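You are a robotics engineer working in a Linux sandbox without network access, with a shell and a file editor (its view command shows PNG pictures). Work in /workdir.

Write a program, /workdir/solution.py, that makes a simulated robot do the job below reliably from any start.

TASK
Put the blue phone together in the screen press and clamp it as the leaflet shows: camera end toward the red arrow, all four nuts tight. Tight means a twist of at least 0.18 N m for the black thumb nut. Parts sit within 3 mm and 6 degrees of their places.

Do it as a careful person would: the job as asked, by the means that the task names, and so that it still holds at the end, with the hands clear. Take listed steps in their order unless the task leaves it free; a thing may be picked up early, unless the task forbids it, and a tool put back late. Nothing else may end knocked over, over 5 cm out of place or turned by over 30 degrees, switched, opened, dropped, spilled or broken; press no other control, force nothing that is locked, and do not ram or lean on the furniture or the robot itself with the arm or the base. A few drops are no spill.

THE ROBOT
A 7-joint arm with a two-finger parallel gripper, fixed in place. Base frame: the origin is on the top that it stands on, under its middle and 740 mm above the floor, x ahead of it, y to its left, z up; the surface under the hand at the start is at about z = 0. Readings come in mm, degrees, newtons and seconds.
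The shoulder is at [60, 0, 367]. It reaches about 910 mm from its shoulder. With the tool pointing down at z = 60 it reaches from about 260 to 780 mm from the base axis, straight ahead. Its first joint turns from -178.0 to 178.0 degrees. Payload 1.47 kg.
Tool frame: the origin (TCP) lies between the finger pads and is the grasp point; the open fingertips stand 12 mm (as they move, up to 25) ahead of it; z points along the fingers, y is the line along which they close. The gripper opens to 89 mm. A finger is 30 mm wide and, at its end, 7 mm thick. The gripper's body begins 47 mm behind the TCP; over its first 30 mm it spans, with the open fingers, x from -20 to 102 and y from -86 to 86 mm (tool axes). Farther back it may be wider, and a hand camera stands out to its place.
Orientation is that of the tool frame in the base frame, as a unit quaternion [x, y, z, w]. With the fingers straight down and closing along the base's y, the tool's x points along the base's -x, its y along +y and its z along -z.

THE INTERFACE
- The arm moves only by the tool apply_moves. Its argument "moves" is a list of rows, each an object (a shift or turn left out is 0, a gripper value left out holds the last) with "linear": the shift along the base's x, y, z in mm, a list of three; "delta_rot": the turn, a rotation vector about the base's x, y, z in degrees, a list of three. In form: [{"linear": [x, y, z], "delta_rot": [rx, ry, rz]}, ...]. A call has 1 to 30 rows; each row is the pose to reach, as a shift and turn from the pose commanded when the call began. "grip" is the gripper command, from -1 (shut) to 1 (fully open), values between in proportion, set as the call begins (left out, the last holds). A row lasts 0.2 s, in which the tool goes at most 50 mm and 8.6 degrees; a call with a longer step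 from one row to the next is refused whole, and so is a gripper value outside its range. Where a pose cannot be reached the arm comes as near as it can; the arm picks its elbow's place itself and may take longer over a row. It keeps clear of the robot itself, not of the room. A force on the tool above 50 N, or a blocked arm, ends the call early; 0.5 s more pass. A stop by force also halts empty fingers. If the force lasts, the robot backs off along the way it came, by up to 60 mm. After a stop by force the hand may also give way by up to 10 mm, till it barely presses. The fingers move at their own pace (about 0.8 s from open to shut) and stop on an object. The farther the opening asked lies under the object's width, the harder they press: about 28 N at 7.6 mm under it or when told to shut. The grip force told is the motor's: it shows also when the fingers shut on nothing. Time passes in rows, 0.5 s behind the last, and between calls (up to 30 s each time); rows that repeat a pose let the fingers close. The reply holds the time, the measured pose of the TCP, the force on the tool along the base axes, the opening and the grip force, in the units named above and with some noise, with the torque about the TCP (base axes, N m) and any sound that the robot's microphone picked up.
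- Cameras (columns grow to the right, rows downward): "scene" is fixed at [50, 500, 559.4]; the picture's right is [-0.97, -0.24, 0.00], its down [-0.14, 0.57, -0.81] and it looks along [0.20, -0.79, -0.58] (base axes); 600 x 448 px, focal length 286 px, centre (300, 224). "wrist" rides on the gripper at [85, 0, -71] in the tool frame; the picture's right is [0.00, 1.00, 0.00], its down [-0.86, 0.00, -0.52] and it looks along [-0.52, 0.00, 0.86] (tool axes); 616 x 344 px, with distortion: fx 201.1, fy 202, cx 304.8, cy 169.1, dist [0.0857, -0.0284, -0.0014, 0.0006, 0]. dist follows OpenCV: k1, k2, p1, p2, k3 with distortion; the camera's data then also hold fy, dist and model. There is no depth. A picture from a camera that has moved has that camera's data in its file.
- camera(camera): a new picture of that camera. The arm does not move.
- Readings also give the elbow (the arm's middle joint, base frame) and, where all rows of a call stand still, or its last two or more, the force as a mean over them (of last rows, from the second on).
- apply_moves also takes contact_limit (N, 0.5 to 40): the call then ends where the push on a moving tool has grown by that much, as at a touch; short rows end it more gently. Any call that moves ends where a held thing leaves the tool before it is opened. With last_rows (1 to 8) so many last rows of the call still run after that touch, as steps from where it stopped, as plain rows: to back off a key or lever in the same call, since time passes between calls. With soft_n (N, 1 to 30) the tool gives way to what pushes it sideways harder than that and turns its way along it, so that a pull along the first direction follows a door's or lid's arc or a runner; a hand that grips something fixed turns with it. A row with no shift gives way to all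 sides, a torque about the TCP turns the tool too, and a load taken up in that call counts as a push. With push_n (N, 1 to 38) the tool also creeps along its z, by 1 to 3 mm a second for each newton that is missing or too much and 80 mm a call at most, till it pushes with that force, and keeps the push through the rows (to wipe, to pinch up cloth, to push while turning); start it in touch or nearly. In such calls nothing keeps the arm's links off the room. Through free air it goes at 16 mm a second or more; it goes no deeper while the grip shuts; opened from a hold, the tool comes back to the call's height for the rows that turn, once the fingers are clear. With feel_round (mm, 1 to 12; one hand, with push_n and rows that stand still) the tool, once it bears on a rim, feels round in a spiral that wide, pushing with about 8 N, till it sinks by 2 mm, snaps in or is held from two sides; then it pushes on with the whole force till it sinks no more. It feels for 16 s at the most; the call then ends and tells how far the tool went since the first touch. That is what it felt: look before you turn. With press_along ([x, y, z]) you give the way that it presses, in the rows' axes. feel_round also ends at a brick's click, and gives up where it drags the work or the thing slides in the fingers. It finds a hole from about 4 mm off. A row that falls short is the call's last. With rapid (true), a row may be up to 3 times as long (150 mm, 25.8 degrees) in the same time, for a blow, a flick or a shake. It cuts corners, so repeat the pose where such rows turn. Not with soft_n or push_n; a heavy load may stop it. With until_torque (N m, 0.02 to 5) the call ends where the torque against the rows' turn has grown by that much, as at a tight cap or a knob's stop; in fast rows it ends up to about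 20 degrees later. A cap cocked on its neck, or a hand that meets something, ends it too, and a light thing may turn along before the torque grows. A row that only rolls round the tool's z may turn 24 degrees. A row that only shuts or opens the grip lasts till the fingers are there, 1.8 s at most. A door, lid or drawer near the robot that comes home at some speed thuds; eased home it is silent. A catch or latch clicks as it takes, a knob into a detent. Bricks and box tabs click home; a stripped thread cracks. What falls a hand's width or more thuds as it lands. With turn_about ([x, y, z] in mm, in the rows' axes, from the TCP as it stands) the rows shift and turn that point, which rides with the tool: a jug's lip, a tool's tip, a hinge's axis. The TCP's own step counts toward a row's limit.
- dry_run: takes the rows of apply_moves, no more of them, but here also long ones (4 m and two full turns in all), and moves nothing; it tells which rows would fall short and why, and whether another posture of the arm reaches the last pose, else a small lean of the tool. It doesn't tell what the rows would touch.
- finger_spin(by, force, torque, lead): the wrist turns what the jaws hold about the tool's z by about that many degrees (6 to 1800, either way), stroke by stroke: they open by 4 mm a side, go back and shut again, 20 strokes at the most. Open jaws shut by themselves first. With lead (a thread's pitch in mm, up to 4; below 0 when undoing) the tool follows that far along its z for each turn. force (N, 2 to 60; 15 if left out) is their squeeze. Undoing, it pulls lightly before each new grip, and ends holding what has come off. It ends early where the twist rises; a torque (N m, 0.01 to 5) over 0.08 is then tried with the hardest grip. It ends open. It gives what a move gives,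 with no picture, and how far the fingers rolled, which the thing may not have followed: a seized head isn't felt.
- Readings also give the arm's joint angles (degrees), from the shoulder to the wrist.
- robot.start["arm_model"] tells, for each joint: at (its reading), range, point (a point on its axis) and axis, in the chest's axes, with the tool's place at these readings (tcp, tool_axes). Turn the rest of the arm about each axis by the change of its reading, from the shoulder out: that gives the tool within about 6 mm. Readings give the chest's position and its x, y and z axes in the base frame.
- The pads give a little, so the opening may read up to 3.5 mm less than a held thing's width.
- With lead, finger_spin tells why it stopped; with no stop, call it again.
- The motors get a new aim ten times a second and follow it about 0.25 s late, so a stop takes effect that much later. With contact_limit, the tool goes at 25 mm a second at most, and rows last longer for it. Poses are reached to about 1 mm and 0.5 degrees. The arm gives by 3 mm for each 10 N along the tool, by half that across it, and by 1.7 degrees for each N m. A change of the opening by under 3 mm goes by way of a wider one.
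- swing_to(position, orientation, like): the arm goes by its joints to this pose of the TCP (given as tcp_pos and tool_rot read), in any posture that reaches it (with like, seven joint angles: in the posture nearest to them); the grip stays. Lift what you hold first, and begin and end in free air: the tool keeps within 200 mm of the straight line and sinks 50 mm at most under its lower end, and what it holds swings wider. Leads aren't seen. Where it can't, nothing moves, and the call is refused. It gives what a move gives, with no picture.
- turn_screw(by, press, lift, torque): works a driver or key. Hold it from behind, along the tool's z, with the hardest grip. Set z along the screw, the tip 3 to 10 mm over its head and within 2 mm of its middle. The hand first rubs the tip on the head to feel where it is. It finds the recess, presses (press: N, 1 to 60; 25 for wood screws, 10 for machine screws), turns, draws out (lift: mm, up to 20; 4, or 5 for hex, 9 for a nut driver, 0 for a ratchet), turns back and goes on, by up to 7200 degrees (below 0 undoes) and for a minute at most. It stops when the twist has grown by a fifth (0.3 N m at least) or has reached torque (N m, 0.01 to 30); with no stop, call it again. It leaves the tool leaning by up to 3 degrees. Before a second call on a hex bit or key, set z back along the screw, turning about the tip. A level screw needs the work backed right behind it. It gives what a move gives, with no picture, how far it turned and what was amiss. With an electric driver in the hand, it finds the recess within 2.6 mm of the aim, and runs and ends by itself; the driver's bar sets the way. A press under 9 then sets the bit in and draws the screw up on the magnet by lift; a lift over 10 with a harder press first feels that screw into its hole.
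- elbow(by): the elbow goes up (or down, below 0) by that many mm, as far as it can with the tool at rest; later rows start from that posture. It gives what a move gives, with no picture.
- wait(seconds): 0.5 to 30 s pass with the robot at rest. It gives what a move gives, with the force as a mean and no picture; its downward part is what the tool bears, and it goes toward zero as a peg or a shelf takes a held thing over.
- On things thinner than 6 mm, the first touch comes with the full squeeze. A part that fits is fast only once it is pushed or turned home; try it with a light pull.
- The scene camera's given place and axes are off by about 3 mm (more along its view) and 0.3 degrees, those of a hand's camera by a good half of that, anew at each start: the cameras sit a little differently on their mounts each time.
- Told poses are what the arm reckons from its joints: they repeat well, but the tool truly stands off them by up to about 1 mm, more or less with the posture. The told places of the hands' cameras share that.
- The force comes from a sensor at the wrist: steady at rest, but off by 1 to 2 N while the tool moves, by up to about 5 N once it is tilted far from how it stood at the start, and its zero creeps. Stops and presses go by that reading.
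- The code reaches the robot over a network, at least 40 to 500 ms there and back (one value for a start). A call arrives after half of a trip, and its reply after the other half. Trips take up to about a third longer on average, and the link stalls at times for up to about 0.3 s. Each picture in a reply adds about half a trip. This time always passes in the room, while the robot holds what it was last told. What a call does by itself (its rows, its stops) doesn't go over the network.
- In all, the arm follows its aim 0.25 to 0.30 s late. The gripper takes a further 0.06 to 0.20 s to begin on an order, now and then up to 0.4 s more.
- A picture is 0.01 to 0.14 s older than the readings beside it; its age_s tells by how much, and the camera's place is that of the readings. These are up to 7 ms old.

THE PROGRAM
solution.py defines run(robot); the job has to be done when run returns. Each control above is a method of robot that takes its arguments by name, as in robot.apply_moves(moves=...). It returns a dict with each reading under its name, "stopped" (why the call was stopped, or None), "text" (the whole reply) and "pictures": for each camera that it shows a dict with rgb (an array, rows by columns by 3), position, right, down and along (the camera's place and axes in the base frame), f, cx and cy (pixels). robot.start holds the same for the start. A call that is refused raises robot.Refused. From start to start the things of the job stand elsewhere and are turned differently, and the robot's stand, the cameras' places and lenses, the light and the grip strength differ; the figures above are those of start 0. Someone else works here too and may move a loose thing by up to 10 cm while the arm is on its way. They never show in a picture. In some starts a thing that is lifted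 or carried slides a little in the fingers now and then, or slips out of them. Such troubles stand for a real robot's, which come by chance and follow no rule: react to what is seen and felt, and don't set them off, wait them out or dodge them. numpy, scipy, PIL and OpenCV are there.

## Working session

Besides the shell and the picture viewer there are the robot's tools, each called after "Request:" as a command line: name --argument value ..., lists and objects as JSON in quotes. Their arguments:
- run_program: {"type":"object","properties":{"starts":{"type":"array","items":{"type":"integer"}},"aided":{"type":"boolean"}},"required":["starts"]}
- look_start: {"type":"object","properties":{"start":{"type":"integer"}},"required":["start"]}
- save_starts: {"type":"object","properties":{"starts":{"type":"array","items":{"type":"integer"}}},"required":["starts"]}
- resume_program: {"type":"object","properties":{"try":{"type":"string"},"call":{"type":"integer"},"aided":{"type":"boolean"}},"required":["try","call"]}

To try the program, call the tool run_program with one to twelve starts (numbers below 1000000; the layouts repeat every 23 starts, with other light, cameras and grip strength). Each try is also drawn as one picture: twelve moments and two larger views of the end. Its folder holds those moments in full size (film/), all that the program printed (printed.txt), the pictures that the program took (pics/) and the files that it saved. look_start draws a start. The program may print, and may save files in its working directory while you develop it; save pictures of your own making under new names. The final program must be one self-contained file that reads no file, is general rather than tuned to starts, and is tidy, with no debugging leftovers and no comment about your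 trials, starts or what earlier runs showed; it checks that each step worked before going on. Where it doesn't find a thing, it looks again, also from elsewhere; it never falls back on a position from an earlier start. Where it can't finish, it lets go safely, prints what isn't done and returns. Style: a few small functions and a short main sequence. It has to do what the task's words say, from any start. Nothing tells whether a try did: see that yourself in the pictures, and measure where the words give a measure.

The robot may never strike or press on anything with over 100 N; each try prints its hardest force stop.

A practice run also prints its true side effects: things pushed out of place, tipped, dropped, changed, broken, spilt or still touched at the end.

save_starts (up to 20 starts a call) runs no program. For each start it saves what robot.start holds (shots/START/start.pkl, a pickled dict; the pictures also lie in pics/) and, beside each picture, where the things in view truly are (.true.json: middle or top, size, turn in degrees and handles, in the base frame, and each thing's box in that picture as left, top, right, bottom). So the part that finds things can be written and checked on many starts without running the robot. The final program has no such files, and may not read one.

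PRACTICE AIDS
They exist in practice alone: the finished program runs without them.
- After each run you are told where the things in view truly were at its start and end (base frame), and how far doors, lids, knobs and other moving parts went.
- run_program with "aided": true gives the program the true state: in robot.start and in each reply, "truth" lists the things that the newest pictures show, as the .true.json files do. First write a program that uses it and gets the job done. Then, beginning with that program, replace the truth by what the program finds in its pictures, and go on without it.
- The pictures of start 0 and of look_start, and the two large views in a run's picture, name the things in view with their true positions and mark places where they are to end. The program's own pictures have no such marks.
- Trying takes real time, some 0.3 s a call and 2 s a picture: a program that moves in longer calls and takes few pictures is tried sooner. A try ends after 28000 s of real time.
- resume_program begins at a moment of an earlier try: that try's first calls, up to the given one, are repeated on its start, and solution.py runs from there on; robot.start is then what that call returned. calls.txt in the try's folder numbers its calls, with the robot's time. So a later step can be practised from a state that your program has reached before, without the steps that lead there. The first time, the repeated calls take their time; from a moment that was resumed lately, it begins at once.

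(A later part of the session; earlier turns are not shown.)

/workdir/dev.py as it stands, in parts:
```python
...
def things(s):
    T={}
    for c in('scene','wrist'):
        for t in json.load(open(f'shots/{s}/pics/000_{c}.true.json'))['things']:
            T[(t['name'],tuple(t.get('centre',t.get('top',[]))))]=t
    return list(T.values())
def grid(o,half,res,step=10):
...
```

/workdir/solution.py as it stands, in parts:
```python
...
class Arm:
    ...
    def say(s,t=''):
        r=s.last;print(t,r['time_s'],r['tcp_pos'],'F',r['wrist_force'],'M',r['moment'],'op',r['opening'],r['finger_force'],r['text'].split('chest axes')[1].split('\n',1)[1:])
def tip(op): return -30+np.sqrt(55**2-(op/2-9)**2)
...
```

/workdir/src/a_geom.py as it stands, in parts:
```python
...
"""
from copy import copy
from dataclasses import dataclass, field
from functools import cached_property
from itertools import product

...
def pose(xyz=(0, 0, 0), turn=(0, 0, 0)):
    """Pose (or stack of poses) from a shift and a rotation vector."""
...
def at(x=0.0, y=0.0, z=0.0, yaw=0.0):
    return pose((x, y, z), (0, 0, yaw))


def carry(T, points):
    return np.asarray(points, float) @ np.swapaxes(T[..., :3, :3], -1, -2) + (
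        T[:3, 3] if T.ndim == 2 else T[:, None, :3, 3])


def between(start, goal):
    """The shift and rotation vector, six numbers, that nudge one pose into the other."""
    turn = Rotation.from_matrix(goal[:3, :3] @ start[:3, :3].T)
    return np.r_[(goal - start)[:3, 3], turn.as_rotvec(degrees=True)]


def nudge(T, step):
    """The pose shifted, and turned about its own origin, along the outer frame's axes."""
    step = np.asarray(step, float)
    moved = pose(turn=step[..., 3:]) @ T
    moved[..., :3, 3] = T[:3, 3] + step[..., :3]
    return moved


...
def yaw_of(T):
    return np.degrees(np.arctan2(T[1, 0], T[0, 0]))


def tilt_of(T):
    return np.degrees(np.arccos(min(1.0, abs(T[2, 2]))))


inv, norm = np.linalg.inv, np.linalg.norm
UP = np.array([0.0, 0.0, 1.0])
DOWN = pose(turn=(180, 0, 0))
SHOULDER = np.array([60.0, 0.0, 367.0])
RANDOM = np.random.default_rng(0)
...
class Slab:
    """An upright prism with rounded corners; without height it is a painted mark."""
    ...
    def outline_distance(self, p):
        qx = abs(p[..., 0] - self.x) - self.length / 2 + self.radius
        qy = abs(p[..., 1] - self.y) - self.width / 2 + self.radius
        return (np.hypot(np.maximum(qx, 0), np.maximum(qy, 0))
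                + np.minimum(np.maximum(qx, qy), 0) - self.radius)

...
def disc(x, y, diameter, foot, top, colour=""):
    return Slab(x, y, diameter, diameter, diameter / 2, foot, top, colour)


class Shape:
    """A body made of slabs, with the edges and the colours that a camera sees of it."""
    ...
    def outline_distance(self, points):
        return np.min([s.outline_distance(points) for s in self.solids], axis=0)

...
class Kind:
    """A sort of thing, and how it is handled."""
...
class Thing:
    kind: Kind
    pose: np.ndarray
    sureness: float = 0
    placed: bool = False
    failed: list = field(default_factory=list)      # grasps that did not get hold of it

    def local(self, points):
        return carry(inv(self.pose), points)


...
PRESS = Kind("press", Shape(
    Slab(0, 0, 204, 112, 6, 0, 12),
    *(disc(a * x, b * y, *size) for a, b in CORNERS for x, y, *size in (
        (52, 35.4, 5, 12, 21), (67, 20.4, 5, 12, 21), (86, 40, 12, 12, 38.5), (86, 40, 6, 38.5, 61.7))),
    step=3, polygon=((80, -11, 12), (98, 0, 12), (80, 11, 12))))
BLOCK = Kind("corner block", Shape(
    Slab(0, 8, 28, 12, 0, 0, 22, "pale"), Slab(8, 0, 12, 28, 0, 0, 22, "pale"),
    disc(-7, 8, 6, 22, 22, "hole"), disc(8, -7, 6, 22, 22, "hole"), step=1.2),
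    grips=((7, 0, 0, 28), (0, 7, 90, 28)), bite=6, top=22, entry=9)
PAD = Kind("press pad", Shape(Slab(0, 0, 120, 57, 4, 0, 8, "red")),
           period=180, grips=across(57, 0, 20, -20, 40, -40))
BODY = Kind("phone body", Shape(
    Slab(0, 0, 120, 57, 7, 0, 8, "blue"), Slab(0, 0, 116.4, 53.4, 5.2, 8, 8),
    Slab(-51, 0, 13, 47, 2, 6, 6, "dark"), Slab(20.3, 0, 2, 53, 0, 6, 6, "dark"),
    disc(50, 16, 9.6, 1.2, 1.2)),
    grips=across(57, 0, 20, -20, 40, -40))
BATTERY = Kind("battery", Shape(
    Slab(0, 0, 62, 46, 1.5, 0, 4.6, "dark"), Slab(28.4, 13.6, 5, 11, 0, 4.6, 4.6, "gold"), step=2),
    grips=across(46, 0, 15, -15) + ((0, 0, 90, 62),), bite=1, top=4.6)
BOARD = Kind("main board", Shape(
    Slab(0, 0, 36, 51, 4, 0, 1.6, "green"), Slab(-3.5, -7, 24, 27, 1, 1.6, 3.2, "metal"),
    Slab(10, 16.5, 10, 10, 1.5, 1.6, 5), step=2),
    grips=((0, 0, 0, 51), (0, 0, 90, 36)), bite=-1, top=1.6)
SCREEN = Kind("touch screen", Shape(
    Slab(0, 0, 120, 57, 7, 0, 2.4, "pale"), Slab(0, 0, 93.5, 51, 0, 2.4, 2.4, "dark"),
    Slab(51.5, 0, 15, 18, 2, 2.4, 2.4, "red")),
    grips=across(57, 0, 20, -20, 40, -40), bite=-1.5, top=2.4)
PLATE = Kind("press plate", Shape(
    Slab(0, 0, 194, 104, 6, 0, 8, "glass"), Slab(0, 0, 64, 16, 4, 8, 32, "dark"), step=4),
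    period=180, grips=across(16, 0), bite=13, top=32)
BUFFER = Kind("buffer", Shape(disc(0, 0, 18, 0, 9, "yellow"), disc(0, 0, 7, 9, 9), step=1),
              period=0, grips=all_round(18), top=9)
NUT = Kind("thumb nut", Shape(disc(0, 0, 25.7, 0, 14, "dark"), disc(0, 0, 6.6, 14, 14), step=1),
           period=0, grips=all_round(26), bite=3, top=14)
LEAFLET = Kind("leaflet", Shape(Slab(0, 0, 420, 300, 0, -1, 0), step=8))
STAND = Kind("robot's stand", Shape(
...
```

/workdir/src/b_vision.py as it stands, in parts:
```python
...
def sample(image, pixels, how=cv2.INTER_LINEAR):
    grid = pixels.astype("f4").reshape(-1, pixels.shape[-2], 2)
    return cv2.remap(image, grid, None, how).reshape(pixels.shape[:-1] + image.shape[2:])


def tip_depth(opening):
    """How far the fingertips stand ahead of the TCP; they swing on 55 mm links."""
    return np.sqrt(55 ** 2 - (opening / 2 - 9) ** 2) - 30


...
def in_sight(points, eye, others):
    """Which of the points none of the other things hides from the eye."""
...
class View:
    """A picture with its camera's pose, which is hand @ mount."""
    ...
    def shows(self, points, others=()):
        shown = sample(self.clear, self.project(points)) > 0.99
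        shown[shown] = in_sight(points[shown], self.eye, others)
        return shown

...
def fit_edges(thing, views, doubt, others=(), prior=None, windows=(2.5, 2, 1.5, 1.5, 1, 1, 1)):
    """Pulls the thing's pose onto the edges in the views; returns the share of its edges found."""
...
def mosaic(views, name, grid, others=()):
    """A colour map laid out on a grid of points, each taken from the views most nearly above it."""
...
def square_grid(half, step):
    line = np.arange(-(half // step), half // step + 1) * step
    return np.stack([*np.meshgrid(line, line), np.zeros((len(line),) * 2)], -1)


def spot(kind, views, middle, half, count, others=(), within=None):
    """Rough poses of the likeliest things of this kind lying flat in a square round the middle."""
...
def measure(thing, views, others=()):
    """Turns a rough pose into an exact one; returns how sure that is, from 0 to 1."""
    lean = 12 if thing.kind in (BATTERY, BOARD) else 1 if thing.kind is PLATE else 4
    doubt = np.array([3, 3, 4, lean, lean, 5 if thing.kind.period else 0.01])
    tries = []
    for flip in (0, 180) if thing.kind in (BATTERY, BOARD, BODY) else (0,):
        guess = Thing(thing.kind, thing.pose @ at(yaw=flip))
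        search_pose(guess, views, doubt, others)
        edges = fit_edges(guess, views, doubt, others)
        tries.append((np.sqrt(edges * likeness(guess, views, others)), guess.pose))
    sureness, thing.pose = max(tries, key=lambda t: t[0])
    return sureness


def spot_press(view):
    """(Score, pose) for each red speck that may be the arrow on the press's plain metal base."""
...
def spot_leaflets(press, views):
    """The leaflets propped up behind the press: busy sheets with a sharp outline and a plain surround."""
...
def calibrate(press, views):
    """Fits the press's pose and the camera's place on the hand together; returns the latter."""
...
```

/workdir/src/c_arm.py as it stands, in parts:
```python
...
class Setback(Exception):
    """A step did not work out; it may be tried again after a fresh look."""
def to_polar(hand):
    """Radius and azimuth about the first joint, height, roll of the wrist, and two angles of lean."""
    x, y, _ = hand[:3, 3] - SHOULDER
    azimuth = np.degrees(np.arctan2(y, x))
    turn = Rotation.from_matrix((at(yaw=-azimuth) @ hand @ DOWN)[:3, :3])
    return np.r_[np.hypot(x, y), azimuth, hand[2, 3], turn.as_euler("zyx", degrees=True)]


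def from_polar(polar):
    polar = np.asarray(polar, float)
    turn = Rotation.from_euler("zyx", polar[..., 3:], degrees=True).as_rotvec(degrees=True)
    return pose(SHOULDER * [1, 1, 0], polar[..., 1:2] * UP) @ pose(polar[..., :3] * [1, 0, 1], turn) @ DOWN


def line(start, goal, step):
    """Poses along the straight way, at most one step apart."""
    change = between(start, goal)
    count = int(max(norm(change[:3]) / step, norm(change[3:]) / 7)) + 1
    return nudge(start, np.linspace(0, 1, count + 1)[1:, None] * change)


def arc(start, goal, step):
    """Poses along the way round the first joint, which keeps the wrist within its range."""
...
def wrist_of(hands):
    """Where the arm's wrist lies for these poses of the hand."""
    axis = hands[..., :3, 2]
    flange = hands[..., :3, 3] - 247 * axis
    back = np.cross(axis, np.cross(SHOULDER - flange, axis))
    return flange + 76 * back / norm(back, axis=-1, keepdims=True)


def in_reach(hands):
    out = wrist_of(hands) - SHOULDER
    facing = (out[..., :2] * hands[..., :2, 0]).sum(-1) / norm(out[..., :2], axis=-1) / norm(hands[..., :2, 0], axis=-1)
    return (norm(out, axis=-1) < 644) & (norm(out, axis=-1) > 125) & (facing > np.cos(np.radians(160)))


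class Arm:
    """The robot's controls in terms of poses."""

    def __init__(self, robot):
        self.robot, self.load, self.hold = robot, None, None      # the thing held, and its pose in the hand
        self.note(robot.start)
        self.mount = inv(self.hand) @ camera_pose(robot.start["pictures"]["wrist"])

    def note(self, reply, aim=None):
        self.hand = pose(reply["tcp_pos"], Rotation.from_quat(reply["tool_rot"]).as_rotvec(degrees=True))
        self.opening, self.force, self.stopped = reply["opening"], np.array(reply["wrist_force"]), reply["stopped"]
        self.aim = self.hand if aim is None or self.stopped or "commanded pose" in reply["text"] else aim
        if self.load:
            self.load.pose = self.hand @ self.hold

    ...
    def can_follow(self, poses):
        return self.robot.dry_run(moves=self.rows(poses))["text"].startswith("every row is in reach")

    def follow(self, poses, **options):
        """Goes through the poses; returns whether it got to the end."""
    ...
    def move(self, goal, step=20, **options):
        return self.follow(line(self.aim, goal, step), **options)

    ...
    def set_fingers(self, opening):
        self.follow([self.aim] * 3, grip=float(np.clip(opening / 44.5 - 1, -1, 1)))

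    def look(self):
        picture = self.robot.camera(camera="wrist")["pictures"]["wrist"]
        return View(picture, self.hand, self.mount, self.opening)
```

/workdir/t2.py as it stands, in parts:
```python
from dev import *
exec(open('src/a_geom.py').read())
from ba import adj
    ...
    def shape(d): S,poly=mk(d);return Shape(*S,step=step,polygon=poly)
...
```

```bash
cd /workdir && cat > src/d_plan.py <<'EOF'


# ---------------------------------------------------------------- finding a way

class Bench:
    """What is known of the bench: fixed things, parts, and a map of whatever else covers it."""
    CELL, HALF = 4, 600

    def __init__(self, press, leaflets):
        self.press, self.things, self.failed_grasps = press, [], []
        wall = Thing(WALL, at(*carry(leaflets[0].pose, (0, 150, 0))[:2], yaw=yaw_of(press.pose)))
        self.fixed = [press, Thing(STAND, at()), wall] + [Thing(PROP, leaflet.pose) for leaflet in leaflets]
        self.grid = square_grid(self.HALF, self.CELL) + press.pose[:3, 3]
        self.clutter = self.bulky = np.zeros(self.grid.shape[:2], "f4")

    def besides(self, *these):
        return [thing for thing in self.fixed + self.things if thing not in these]

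    def loose(self, kind=None):
        return [thing for thing in self.things if not thing.placed and kind in (None, thing.kind)]

    def map_clutter(self, views):
        self.clutter = 1 - mosaic(views, "bare", self.grid, self.fixed)
        for thing in self.things + [self.press]:
            self.clutter[thing.kind.shape.outline_distance(thing.local(self.grid)) < 4] = 0
        cores = cv2.erode(cv2.blur(self.clutter, (3, 3)), np.ones((9, 9)))
        self.bulky = cv2.dilate(cores, np.ones((17, 17)))

    def read(self, chart, points):
        return sample(chart, (points - self.grid[0, 0])[..., :2] / self.CELL)


def hand_balls(opening):
    """The hand as balls (x, y, z, radius) in the tool frame; the large ones include a margin."""
    y, tip = opening / 2, tip_depth(opening)
    side = [(x, y + 3.5, tip - up, 3.5) for up in (3, 10) for x in (-12, -6, 0, 6, 12)]
    side += [(x, y + 6, tip - up, 6) for up in (21, 31) for x in (-10, 0, 10)]
    side += [(-6, y + 10, tip - 45, 12), (6, y + 10, tip - 45, 12), (0, y + 18, tip - 60, 18),
             (0, y + 25, tip - 80, 22), (0, 15, -70, 26), (0, 38, -70, 26), (0, 22, -100, 42),
             (0, 22, -135, 42), (0, 45, -163, 22)]
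    middle = [(-32, 0, -100, 28), (93, 0, -83, 25), (62, 0, -104, 22),
              (0, 0, -175, 46), (0, 0, -215, 46), (0, 0, -255, 55)]
    return np.array([np.multiply(ball, (1, s, 1, 1)) for ball in side for s in (1, -1)] + middle)


def body_balls(arm):
    """The hand as it is now, with what it holds."""
    if not arm.load:
        return hand_balls(arm.opening)
    rim = arm.load.kind.shape.rim
    rim = carry(arm.hold, rim[::len(rim) // 70 + 1])
    return np.r_[hand_balls(arm.opening), np.c_[rim, np.ones(len(rim))]]


def room(hands, balls, obstacles):
    """For each pose of the hand, the least gap between the obstacles and the balls or the forearm."""
    wrist = wrist_of(hands)[:, None]
    forearm = wrist + np.array([[0], [0.12], [0.25]]) * (SHOULDER + 120 * UP - wrist)
    centres = np.concatenate([carry(hands, balls[:, :3]), forearm], 1)
    radii = np.broadcast_to(np.r_[balls[:, 3], 70, 65, 65], centres.shape[:2])
    gaps = np.where(radii > 10, centres[..., 2] - radii, 30)
    for thing in obstacles:
        near = np.square(centres - thing.pose[:3, 3]).sum(2) < (radii + thing.kind.shape.extent + 25) ** 2
        if near.any():
            gaps[near] = np.minimum(gaps[near], thing.kind.shape.distance(thing.local(centres[near])) - radii[near])
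    return gaps.min(1)


def plan_route(arm, bench, goal):
    """The lowest clear way to the goal: straight out, round the first joint, straight in."""
    balls, obstacles = body_balls(arm), bench.besides(arm.load)
    margin, floor = (7, 18) if arm.load else (12, 42)

    def in_open_air(hands):
        centres = carry(hands, balls[:, :3])
        least = np.where(bench.read(bench.bulky, centres) > 0.6, 85, floor)
        return ((centres[..., 2] - balls[:, 3] > least).all() and in_reach(hands).all()
                and room(hands, balls, obstacles).min() > margin)

    def exits(hand):
        least, found = min(room(hand[None], balls, obstacles)[0], 3) - 1, {}
        inward = (SHOULDER - hand[:3, 3]) / norm(SHOULDER - hand[:3, 3])
        for length, way in product((0, 15, 30, 50, 80, 120, 180, 260, 340), (UP, -hand[:3, 2], inward)):
            leg = line(hand, nudge(hand, [*(length * way), 0, 0, 0]), 10)
            if in_open_air(leg[-1:]) and room(leg, balls, obstacles).min() > least:
                found[tuple((length * way / 5).round())] = length * (2 - way[2]), leg[-1]
        return found.values()

    for (_, out), (_, into) in sorted(product(exits(arm.aim), exits(goal)), key=lambda p: p[0][0] + p[1][0]):
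        if in_open_air(arc(out, into, 10)):
            step = 30 if arm.load else 38
            return np.concatenate([line(arm.aim, out, 25), [out], arc(out, into, step), [into], line(into, goal, 20)])
    return None


def travel(arm, bench, *goals):
    """Takes the hand through free air to the first of the goals that it can get to."""
    for goal in goals:
        route = plan_route(arm, bench, goal)
        if route is not None and arm.can_follow(route[::-max(3, len(route) // 20)][::-1]):
            if not arm.follow([*route, goal]):
                raise Setback(f"the arm did not arrive: {arm.stopped}")
            return goal
    raise Setback("no clear way")


def viewpoints(arm, bench, target, distance, roll):
    """Poses of the hand from which the camera sees the target from above, the best first."""
    azimuth = to_polar(at(*target) @ DOWN)[1]
    wish, leeway = np.array([0, -14, roll, 0, -0.3]), np.array([12, 10, 50, 0.2, 0.12])
    drawn = wish + leeway * RANDOM.normal(size=(1000, 5)) * np.linspace(0.1, 2.5, 1000)[:, None]
    drawn = drawn[(abs(drawn[:, 3:] - wish[3:]) < (0.7, 0.28)).all(1)]
    turns = Rotation.from_euler("xyz", drawn[:, :3] + [0, 0, azimuth], degrees=True)
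    hands = pose(turn=turns.as_rotvec(degrees=True)) @ DOWN
    cameras = hands @ arm.mount
    rays = np.einsum("nij,nj->ni", cameras[:, :3, :3], np.c_[drawn[:, 3:], np.ones(len(drawn))])
    rays /= norm(rays, axis=1, keepdims=True)
    eyes = target - distance * rays
    hands[:, :3, 3] = eyes - cameras[:, :3, 3]
    cost = np.square((drawn - wish) / leeway).sum(1) + np.square(rays[:, :2] / 0.2).sum(1)
    free = in_reach(hands) & (room(hands, body_balls(arm), bench.besides(arm.load)) > 14) & (hands[:, 2, 3] > 65)
    order = [k for k in np.argsort(cost) if free[k]]
    return list(islice((hands[k] for k in order if in_sight(target[None], eyes[k], bench.fixed[1:])[0]), 0, 60, 12))


def look_at(arm, bench, target, distance, roll=0):
    if arm.opening < 85:
        arm.set_fingers(89)
    travel(arm, bench, *viewpoints(arm, bench, np.asarray(target), distance, roll))
    return arm.look()
EOF
cat > src/e_survey.py <<'EOF'


# ---------------------------------------------------------------- looking round

def find_press(arm):
    """Sweeps the camera high over the bench; returns the bench with its press and leaflets."""
    views = [View(arm.robot.start["pictures"]["wrist"], arm.hand, arm.mount, arm.opening)]
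    arm.move(nudge(arm.aim, [0, 0, max(0, 330 - arm.aim[2, 3]), 0, 0, 0]), grip=1)
    for radius, azimuths in ((340, (-75, -38, 0, 38, 75)), (290, (90, 55, 20, -20, -55, -90))):
        for azimuth in azimuths:
            goal = from_polar([radius, azimuth, 330, 0, -30, 0])
            arm.follow([*arc(arm.aim, goal, 38), goal])
            views.append(arm.look())
        score, place = max((found for view in views for found in spot_press(view)),
                           key=lambda found: found[0], default=(0, None))
        if score > 0.35:
            press = Thing(PRESS, place)
            fit_edges(press, views, [8, 8, 0.01, 0.01, 0.01, 3], windows=(4, 3, 2, 2))
            return Bench(press, list(spot_leaflets(press, views)))
    raise Setback("the press is not to be seen")


def gauge_press(arm, bench):
    """Looks at the press from all sides, which also shows how the camera sits on the hand."""
    middle = carry(bench.press.pose, (0, 0, 12))
    views = [look_at(arm, bench, middle, distance, roll)
             for roll, distance in zip(range(-150, 151, 50), (190, 280) * 4)]
    arm.mount = calibrate(bench.press, views)


def in_picture(thing, view, others):
    return view.shows(carry(thing.pose, thing.kind.shape.rim[::4]), others).mean() > 0.7


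def take_stock(bench, view, middle, half, kinds=PARTS):
    """Brings the list of loose parts up to date round a place, from one picture."""
    for thing in bench.loose():
        near = norm((thing.pose[:3, 3] - middle)[:2]) < half and thing.kind in kinds
        if near and in_picture(thing, view, bench.fixed) and measure(thing, [view], bench.besides(thing)) < SURE:
            bench.things.remove(thing)
    for kind in kinds:
        def unexplained(points):
            colour = kind.shape.slabs[0].colour
            return np.all([slab.outline_distance(thing.local(points)) > 3 for thing in bench.things
                           for slab in thing.kind.shape.slabs if slab.colour == colour], 0)

        for thing in spot(kind, [view], middle, half, 5 if kind.shape.size < 25 else 2, bench.fixed[1:], unexplained):
            if (in_picture(thing, view, bench.fixed) and measure(thing, [view], bench.besides()) > SURE
                    and unexplained(thing.pose[:3, 3])):
                bench.things.append(thing)


def survey(arm, bench):
    """Looks over the whole bench round the press and notes the parts and the clutter on it."""
    views, steps = [], np.arange(-2, 3) * 155
    for row, x in enumerate(steps):
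        for y in steps[::(-1) ** row]:
            target = carry(bench.press.pose, (x, y, 0) + RANDOM.uniform(-15, 15, 3) * (1 - UP))
            with suppress(Setback):
                views.append(look_at(arm, bench, target, 280))
                take_stock(bench, views[-1], target, 150)
    bench.map_clutter(views)
EOF
python3 - <<'EOF'
s=open('src/a_geom.py').read()
s=s.replace("from copy import copy\n","from contextlib import suppress\nfrom copy import copy\n").replace("import product","import islice, product").replace("dataclass, field","dataclass")
s=s.replace("    failed: list = field(default_factory=list)      # grasps that did not get hold of it\n","")
s=s[:s.index("LEAFLET = ")]+'''PARTS = (PLATE, SCREEN, PAD, BODY, BATTERY, BOARD, BLOCK, BUFFER, NUT)
LEAFLET = Kind("leaflet", Shape(Slab(0, 0, 420, 300, 0, -1, 0), step=8))
PROP = Kind("leaflet with its prop", Shape(Slab(0, 0, 420, 300, 0, -100, 0), step=20))
WALL = Kind("unseen space behind the leaflets", Shape(Slab(0, 90, 4000, 100, 0, 0, 1000), step=200))
STAND = Kind("robot's stand", Shape(Slab(0, 32, 282, 368, 0, 0, 101), disc(-105, 165, 70, 101, 900), step=20))
SURE = 0.48     # sureness from which a sighting counts as a part
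'''
open('src/a_geom.py','w').write(s)
s=open('src/b_vision.py').read()
s=s.replace('''    sureness, thing.pose = max(tries, key=lambda t: t[0])
    return sureness''','''    thing.sureness, thing.pose = max(tries, key=lambda t: t[0])
    return thing.sureness''')
open('src/b_vision.py','w').write(s)
s=open('src/c_arm.py').read()
a=s.index("def in_reach");b=s.index("class Arm")
s=s[:a]+'''def in_reach(hands):
    """Whether the arm is long enough, its last joint within range, and the hand clear of its column."""
    out, camera_side = wrist_of(hands) - SHOULDER, hands[:, :2, 0]
    facing = (out[:, :2] * camera_side).sum(1) / norm(out[:, :2], axis=1) / norm(camera_side, axis=1)
    corners = carry(hands, [(0, 0, -247), (0, 30, -70), (0, -30, -70), (70, 0, -83)]) - SHOULDER
    return (norm(out, axis=1) < 644) & (facing > -0.94) & (norm(corners[..., :2], axis=2) > 125).all(1)


'''+s[b:]
open('src/c_arm.py','w').write(s)
EOF
cat > src/z_hooks.py <<'EOF'


# ================= DEV HOOKS
import pickle, time, traceback
np.set_printoptions(precision=1,suppress=True,linewidth=200)
_S={'views':[], 'arm':None,'bench':None,'n':0}
_LOG=open('log.txt','w')
def L(*a):
    print(f"[{_S['n']}]",*a,file=_LOG,flush=True)
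def tw(T):
    return f"({T[0,3]:.1f},{T[1,3]:.1f},{T[2,3]:.1f} y{yaw_of(T):.1f} t{tilt_of(T):.1f})"
def _fmt(x):
    if isinstance(x,Thing): return f"{x.kind.name.split()[-1]}{tw(x.pose)}s{x.sureness:.2f}"
    if isinstance(x,Kind): return x.name
    if isinstance(x,np.ndarray): return tw(x) if x.shape==(4,4) else str(x) if x.size<7 else f'arr{x.shape}'
    if isinstance(x,(Arm,Bench,View)): return ''
    if isinstance(x,(list,tuple)): return '['+' '.join(_fmt(y) for y in x[:4])+']'
    if isinstance(x,float): return f'{x:.2f}'
    if hasattr(x,'__dataclass_fields__'): return '{'+' '.join(k+'='+_fmt(getattr(x,k)) for k in x.__dataclass_fields__)+'}'
    return str(x)
class _Rob:
    def __init__(s,r): s._r=r; s.start=r.start; s.Refused=r.Refused
    def __getattr__(s,n):
        def f(**k):
            r=getattr(s._r,n)(**k);_S['n']+=1;_S['reply']=r
            if n=='dry_run':
                if 'every row is in reach' not in r: L('   dry',r['text'][:200])
            elif n!='camera':
                L('   ',n,len(k.get('moves',[])),{a:(round(b,2) if isinstance(b,float) else b) for a,b in k.items() if a!='moves'},r['time_s'],r['tcp_pos'],'F',r['wrist_force'],'op',r['opening'],r['finger_force'],*[t[:110].replace('\n','; ') for t in r['text'].split('chest axes')[1].split('\n',1)[1:]])
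            return r
        return f
def _snap():
    b=_S['bench']
    return [(t.kind.name,t.pose.copy(),t.sureness,t.placed) for t in b.fixed+b.things] if b else []
_look=Arm.look
def _look2(s):
    if _S['views']: _S['views'][-1]['after']=_snap()
    v=_look(s);v.n=_S['n']
    _S['views'].append(dict(n=_S['n'],hand=v.hand,mount=v.mount,op=s.opening,before=_snap(),hold=s.hold if s.load else None,load=s.load and s.load.kind.name,truth=_S['reply'].get('truth')));L('   look',tw(v.pose));return v
Arm.look=_look2
_binit=Bench.__init__
def _binit2(s,*a): _binit(s,*a);_S['bench']=s;L('bench',_fmt(a[0]),[(tw(inv(a[0].pose)@l.pose@at(y=-150)),round(l.sureness,2)) for l in a[1]])
Bench.__init__=_binit2
def _wrap(name,loud=False):
    g=globals()
    if name not in g: return
    f=g[name]
    def w(*a,**k):
        L('>',name,*[_fmt(x) for x in a],k or '');t=time.process_time()
        try: r=f(*a,**k)
        except Exception as e:
            L('!',name,repr(e))
            if loud: print(f"[{_S['n']}]",name,*[_fmt(x) for x in a if isinstance(x,(Thing,Kind))][:1],e)
            raise
        L('<',name,_fmt(r),*[_fmt(x) for x in a if isinstance(x,Thing)],f'cpu {time.process_time()-t:.1f}');return r
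    g[name]=w
for _n in 'gauge_press survey plan_grasp check_hold is_seated coax screw_down install lower release staging_places'.split(): _wrap(_n)
for _n in 'locate pick put_aside insert'.split(): _wrap(_n,True)
_run=run
def run(robot):
    try: _run(_Rob(robot))
    except Exception: print(traceback.format_exc()[-1200:])
    b=_S['bench']
    if _S['views']: _S['views'][-1]['after']=_snap()
    if b:
        for t in b.things: L('end',_fmt(t),tw(inv(b.press.pose)@t.pose),t.placed)
    pickle.dump(dict(views=_S['views'],clutter=b and (b.clutter*255).astype('u1'),grid0=b and b.grid[0,0]),open('state.pkl','wb'))
    print('calls',_S['n'],'cpu %.0f'%time.process_time())
EOF
cat > build.sh <<'EOF'
#!/bin/bash
# build.sh [final | extra files]
cd /workdir
if [ "$1" = final ]; then cat src/[a-y]_*.py > solution.py; else cat src/[a-y]_*.py "$@" src/z_hooks.py > solution.py; fi
python3 -m py_compile solution.py && wc -l solution.py
EOF
chmod +x build.sh
cat > x_survey.py <<'EOF'
def run(robot):
    arm=Arm(robot);m=arm.mount
    bench=find_press(arm);gauge_press(arm,bench);print(between(m,arm.mount).round(2).tolist());survey(arm,bench)
    print([(k.name.split()[-1],[int(t.sureness*100) for t in bench.loose(k)]) for k in PARTS])
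EOF
./build.sh x_survey.py
```

```text
974 solution.py
```

Request:
run_program --starts '[0]' --aided true

```text
start 0: the program ran to its end; ended at 26 s after 16 calls; force stops 0; side effects: none; picture: runs/010_start0/film.png
truly, at the start (base frame, mm): cream corner block middle [431.0, 74.0, 11.0], turned 61.0 degrees; cream corner block middle [474.0, 261.0, 11.0], turned -175.0 degrees; cream corner block middle [461.0, 120.0, 11.0], turned -156.0 degrees; cream corner block middle [539.0, 235.0, 11.0], turned -149.0 degrees; red press pad middle [323.0, -252.0, 4.0], turned 44.0 degrees; red press pad middle [369.0, -16.0, 4.0], turned -145.0 degrees; blue phone body middle [574.0, -293.0, 4.0], turned 50.0 degrees; small main board middle [769.0, -262.0, 7.0], turned -54.0 degrees; slim black battery middle [668.0, -218.0, 2.0], turned -36.0 degrees; white touch screen middle [670.0, -330.0, 10.0], turned 45.0 degrees; clear press plate middle [592.0, -35.0, 16.0], turned -58.0 degrees; yellow buffer middle [483.0, 50.0, 5.0], turned -89.0 degrees; yellow buffer middle [519.0, 125.0, 5.0], turned -112.0 degrees; yellow buffer middle [435.0, 173.0, 5.0], turned -120.0 degrees; yellow buffer middle [382.0, 113.0, 5.0], turned -13.0 degrees; black thumb nut middle [717.0, -116.0, 7.0], turned -140.0 degrees
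truly, at the end (base frame, mm): cream corner block middle [431.0, 74.0, 11.0], turned 61.0 degrees; cream corner block middle [474.0, 261.0, 11.0], turned -175.0 degrees; cream corner block middle [461.0, 120.0, 11.0], turned -156.0 degrees; cream corner block middle [539.0, 235.0, 11.0], turned -149.0 degrees; red press pad middle [369.0, -16.0, 4.0], turned -145.0 degrees; small main board middle [769.0, -262.0, 7.0], turned -54.0 degrees; slim black battery middle [668.0, -218.0, 2.0], turned -36.0 degrees; white touch screen middle [670.0, -330.0, 10.0], turned 45.0 degrees; clear press plate middle [592.0, -35.0, 16.0], turned -58.0 degrees; yellow buffer middle [483.0, 50.0, 5.0], turned -89.0 degrees; yellow buffer middle [519.0, 125.0, 5.0], turned -112.0 degrees; yellow buffer middle [435.0, 173.0, 5.0], turned -120.0 degrees; yellow buffer middle [382.0, 113.0, 5.0], turned -13.0 degrees; black thumb nut middle [717.0, -116.0, 7.0], turned -140.0 degrees; black thumb nut middle [804.0, -188.0, 7.0], turned -167.0 degrees; black thumb nut middle [875.0, -159.0, 7.0], turned -91.0 degrees
Traceback (most recent call last):
  File "solution.py", line 967, in run
    try: _run(_Rob(robot))
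         ~~~~^^^^^^^^^^^^^
  File "solution.py", line 905, in run
    bench=find_press(arm);gauge_press(arm,bench);print(between(m,arm.mount).round(2).tolist());survey(arm,bench)
                          ~~~~~~~~~~~^^^^^^^^^^^
  File "solution.py", line 956, in w
    try: r=f(*a,**k)
           ~^^^^^^^^
  File "solution.py", line 866, in gauge_press
    views = [look_at(arm, bench, middle, distance, roll)
             ~~~~~~~^^^^^^^^^^^^^^^^^^^^^^^^^^^^^^^^^^^^
  File "solution.py", line 839, in look_at
    travel(arm, bench, *viewpoints(arm, bench, np.asarray(target), distance, roll))
    ~~~~~~^^^^^^^^^^^^^^^^^^^^^^^^^^^^^^^^^^^^^^^^^^^^^^^^^^^^^^^^^^^^^^^^^^^^^^^^^
  File "solution.py", line 814, in travel
    raise Setback("no clear way")
<run_path>.Setback: no clear way

calls 16 cpu 3
```

```bash
cd /workdir; ls runs/010_start0; cat runs/010_start0/log.txt; cat runs/010_start0/calls.txt | cut -c1-100 | tail -8
```

```text
calls.txt
film
film.png
log.txt
pics
printed.txt
solution.py
state.pkl
[1]     apply_moves 2 {'grip': 1} 1.1 [405.3, -254.8, 330.1] F [0.1, -0.1, -0.2] op 88.8 0.1
[2]     apply_moves 23 {} 6.7 [148.0, -327.9, 329.7] F [-0.2, 0.2, -0.2] op 88.8 0.1
[3]    look (157.5,-364.9,433.8 y-165.2 t1.0)
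[4]     apply_moves 10 {} 10.2 [328.1, -209.0, 330.5] F [-0.2, 0.0, 0.0] op 88.8 0.1
[5]    look (358.5,-232.3,434.5 y-127.9 t1.1)
[6]     apply_moves 10 {} 13.7 [399.3, 0.2, 330.4] F [0.0, 0.3, -0.1] op 88.8 0.1
[7]    look (437.7,-0.2,434.4 y-90.1 t1.1)
[8]     apply_moves 10 {} 17.4 [327.6, 209.2, 330.5] F [0.0, 0.3, -0.1] op 88.8 0.1
[9]    look (358.2,232.0,434.6 y-52.2 t1.0)
[10]     apply_moves 10 {} 20.9 [147.8, 328.4, 330.6] F [-0.1, 0.1, 0.4] op 88.8 0.1
[11]    look (158.2,364.9,434.7 y-15.2 t0.9)
[11] bench press(493.6,-152.6,-0.0 y-44.9 t0.0)s0.00 [('(-611.3,240.4,0.3 y-0.3 t60.1)', np.float64(0.25)), ('(-0.6,250.3,0.9 y0.2 t60.0)', np.float64(0.19))]
[11] > gauge_press   
[12]    dry would fall short: row 13, 14, 15 (row 13: joint 7 at its end (1 is at the shoulder); short by 2.0 mm and 19.0 degrees; another posture of the arm reaches the last pose)
[13]    dry would fall short: row 13, 14 (row 13: joint 7 at its end (1 is at the shoulder); short by 2.0 mm and 13.0 degrees; another posture of the arm reaches the last pose)
[14]    dry would fall short: row 13, 14, 15 (row 13: joint 7 at its end (1 is at the shoulder); short by 2.0 mm and 15.0 degrees; another posture of the arm reaches the last pose)
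[15]    dry would fall short: row 12, 13, 14 (row 12: joint 7 at its end (1 is at the shoulder); short by 3.0 mm and 22.0 degrees; another posture of the arm reaches the last pose)
[16]    dry would fall short: row 13, 14, 15, 16 (row 13: joint 7 at its end (1 is at the shoulder); short by 3.0 mm and 23.0 degrees; another posture of the arm reaches the last pose)
[16] ! gauge_press Setback('no clear way')
9 17.8 s camera
10 20.9 s apply_moves
11 21.3 s camera
12 24.3 s dry_run
13 24.8 s dry_run
14 25.3 s dry_run
15 25.7 s dry_run
16 26.2 s dry_run
```

```bash
cd /workdir && cat > x_post.py <<'EOF'
def run(robot):
    arm=Arm(robot)
    def say(t): r=_S['reply'];print(t,np.round(r['joint angles']).astype(int),np.round(r['elbow']).astype(int),r['text'].split('chest axes')[1].split('\n',1)[1:])
    def go(*p):
        g=from_polar(p);arm.follow(arc(arm.aim,g,38));say(p)
    def el():
        try: arm.note(robot.elbow(by=200));say('  elbow')
        except robot.Refused as e: print('ref',e)
    go(340,-75,330,0,-30,0);go(340,0,330,0,-30,0);go(340,75,330,0,-30,0);go(400,-20,300,0,0,0);go(400,-20,150,0,0,0);el()
    go(400,-20,150,-150,0,0);go(400,-20,150,150,0,0);go(400,-20,150,90,0,20);go(200,-40,150,0,0,0);go(200,0,150,0,0,0);go(650,-25,150,0,0,0);el();el()
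    go(300,-60,150,-90,0,0);go(400,10,150,90,0,0);go(200,-30,150,0,0,0);go(400,-20,150,0,0,0);el()
    r=_S['reply'];arm.note(robot.swing_to(position=r['tcp_pos'],orientation=r['tool_rot'],like=[-20,0,0,120,0,60,0]));say('swing')
EOF
./build.sh x_post.py
```

```text
982 solution.py
```

Request:
run_program --starts '[0]' --aided true

```text
start 0: the program ran to its end; ended at 81 s after 22 calls; force stops 0; side effects: none; picture: runs/011_start0/film.png
truly, at the start (base frame, mm): cream corner block middle [431.0, 74.0, 11.0], turned 61.0 degrees; cream corner block middle [474.0, 261.0, 11.0], turned -175.0 degrees; cream corner block middle [461.0, 120.0, 11.0], turned -156.0 degrees; cream corner block middle [539.0, 235.0, 11.0], turned -149.0 degrees; red press pad middle [323.0, -252.0, 4.0], turned 44.0 degrees; red press pad middle [369.0, -16.0, 4.0], turned -145.0 degrees; blue phone body middle [574.0, -293.0, 4.0], turned 50.0 degrees; small main board middle [769.0, -262.0, 7.0], turned -54.0 degrees; slim black battery middle [668.0, -218.0, 2.0], turned -36.0 degrees; white touch screen middle [670.0, -330.0, 10.0], turned 45.0 degrees; clear press plate middle [592.0, -35.0, 16.0], turned -58.0 degrees; yellow buffer middle [483.0, 50.0, 5.0], turned -89.0 degrees; yellow buffer middle [519.0, 125.0, 5.0], turned -112.0 degrees; yellow buffer middle [435.0, 173.0, 5.0], turned -120.0 degrees; yellow buffer middle [382.0, 113.0, 5.0], turned -13.0 degrees; black thumb nut middle [717.0, -116.0, 7.0], turned -140.0 degrees
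truly, at the end (base frame, mm): cream corner block middle [431.0, 74.0, 11.0], turned 61.0 degrees; cream corner block middle [474.0, 261.0, 11.0], turned -175.0 degrees; cream corner block middle [461.0, 120.0, 11.0], turned -156.0 degrees; cream corner block middle [539.0, 235.0, 11.0], turned -149.0 degrees; red press pad middle [323.0, -252.0, 4.0], turned 44.0 degrees; red press pad middle [369.0, -16.0, 4.0], turned -145.0 degrees; blue phone body middle [574.0, -293.0, 4.0], turned 50.0 degrees; small main board middle [769.0, -262.0, 7.0], turned -54.0 degrees; slim black battery middle [668.0, -218.0, 2.0], turned -36.0 degrees; white touch screen middle [670.0, -330.0, 10.0], turned 45.0 degrees; clear press plate middle [592.0, -35.0, 16.0], turned -58.0 degrees; yellow buffer middle [483.0, 50.0, 5.0], turned -89.0 degrees; yellow buffer middle [519.0, 125.0, 5.0], turned -112.0 degrees; yellow buffer middle [435.0, 173.0, 5.0], turned -120.0 degrees; yellow buffer middle [382.0, 113.0, 5.0], turned -13.0 degrees; black thumb nut middle [717.0, -116.0, 7.0], turned -140.0 degrees
(340, -75, 330, 0, -30, 0) [-52 -53 -25 166 -35  38  25] [-84 147 582] []
(340, 0, 330, 0, -30, 0) [  9 -50 -10 167 -15  33  11] [-128  -40  594] []
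(340, 75, 330, 0, -30, 0) [ 72 -50   3 167   4  32  -3] [   0 -180  596] []
(400, -20, 300, 0, 0, 0) [ 13 -14 -32 134  -8  58   6] [ 42 -33 662] []
(400, -20, 150, 0, 0, 0) [ 13   7 -32 143   8  31  -6] [146  -9 652] []
  elbow [ 13   7 -32 143   8  31  -6] [145  -9 652] []
(400, -20, 150, -150, 0, 0) [ 34  10 -53 143  16  32 138] [153  13 649] []
(400, -20, 150, 150, 0, 0) [  -3    6  -16  144    4   30 -153] [141 -19 653] []
(400, -20, 150, 90, 0, 20) [  -4    9  -23  140   38   40 -128] [153 -28 649] []
(200, -40, 150, 0, 0, 0) [-22 -40 -30 181 -31  39  19] [-93  35 620] []
(200, 0, 150, 0, 0, 0) [ 17 -40 -28 181 -29  39  18] [-77 -67 623] []
(650, -25, 150, 0, 0, 0) [ -3  52 -33  76  29  60 -15] [317 -41 512] []
  elbow [-16  48 -12  78  10  56  -6] [298 -81 527] []
  elbow [-16  48 -12  78  10  56  -6] [298 -81 527] []
(300, -60, 150, -90, 0, 0) [-20 -14 -44 163 -21  29 106] [ 15 -22 660] []
(400, 10, 150, 90, 0, 0) [ 34   7 -23 143   6  31 -94] [141  29 652] []
(200, -30, 150, 0, 0, 0) [-11 -41 -33 181 -34  40  21] [-102    1  617] []
(400, -20, 150, 0, 0, 0) [ 19   8 -38 143  10  31  -7] [147  -4 652] []
  elbow [ 19   8 -38 143  10  31  -7] [147  -4 652] []
swing [-20   6   0 144   1  30  -1] [137 -28 653] []
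calls 22 cpu 0
```

```bash
cd /workdir && python3 - <<'EOF'
s=open('src/c_arm.py').read()
a=s.index("def in_reach");b=s.index("class Arm")
s=s[:a]+'''def wrist_roll(hands):
    """About how far the last joint stands from the middle of its range; a sideways lean adds to it."""
    out, camera_side, axis = (v[:, 0] + 1j * v[:, 1] for v in (wrist_of(hands) - SHOULDER, hands[..., 0], hands[..., 2]))
    roll = np.angle(camera_side / out, deg=True)
    return np.maximum(abs(roll), abs(roll + 100 * (axis * abs(out) / out).imag))


def in_reach(hands):
    """Whether the arm is long enough, its last joint within range, and the hand clear of its column."""
    corners = carry(hands, [(0, 0, -247), (0, 30, -70), (0, -30, -70), (70, 0, -83)]) - SHOULDER
    return ((norm(wrist_of(hands) - SHOULDER, axis=1) < 644) & (wrist_roll(hands) < 160)
            & (norm(corners[..., :2], axis=2) > 125).all(1))


'''+s[b:]
open('src/c_arm.py','w').write(s)
s=open('src/d_plan.py').read()
s=s.replace("    free = in_reach(hands) & (room(hands, body_balls(arm), bench.besides(arm.load)) > 14) & (hands[:, 2, 3] > 65)\n","    free = (in_reach(hands) & (wrist_roll(hands) < 140) & (hands[:, 2, 3] > 65)\n            & (room(hands, body_balls(arm), bench.besides(arm.load)) > 14))\n")
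open('src/d_plan.py','w').write(s)
s=open('src/e_survey.py').read()
s=s.replace('''    views = [look_at(arm, bench, middle, distance, roll)
             for roll, distance in zip(range(-150, 151, 50), (190, 280) * 4)]
    arm.mount''','''    for roll, distance in zip(range(-120, 121, 40), cycle((190, 280))):
        with suppress(Setback):
            views.append(look_at(arm, bench, middle, distance, roll))
    if len(views) < 3:
        raise Setback("the press cannot be seen from close by")
    arm.mount''').replace("    middle = carry(bench.press.pose, (0, 0, 12))\n","    middle, views = carry(bench.press.pose, (0, 0, 12)), []\n")
open('src/e_survey.py','w').write(s)
s=open('src/a_geom.py').read()
s=s.replace("import islice","import cycle, islice")
open('src/a_geom.py','w').write(s)
s=open('src/z_hooks.py').read()
s=s.replace("r['finger_force'],*","r['finger_force'],'j7',r['joint angles'][6],'el',r['elbow'][2],*")
open('src/z_hooks.py','w').write(s)
EOF
./build.sh x_survey.py
```

```text
984 solution.py
```

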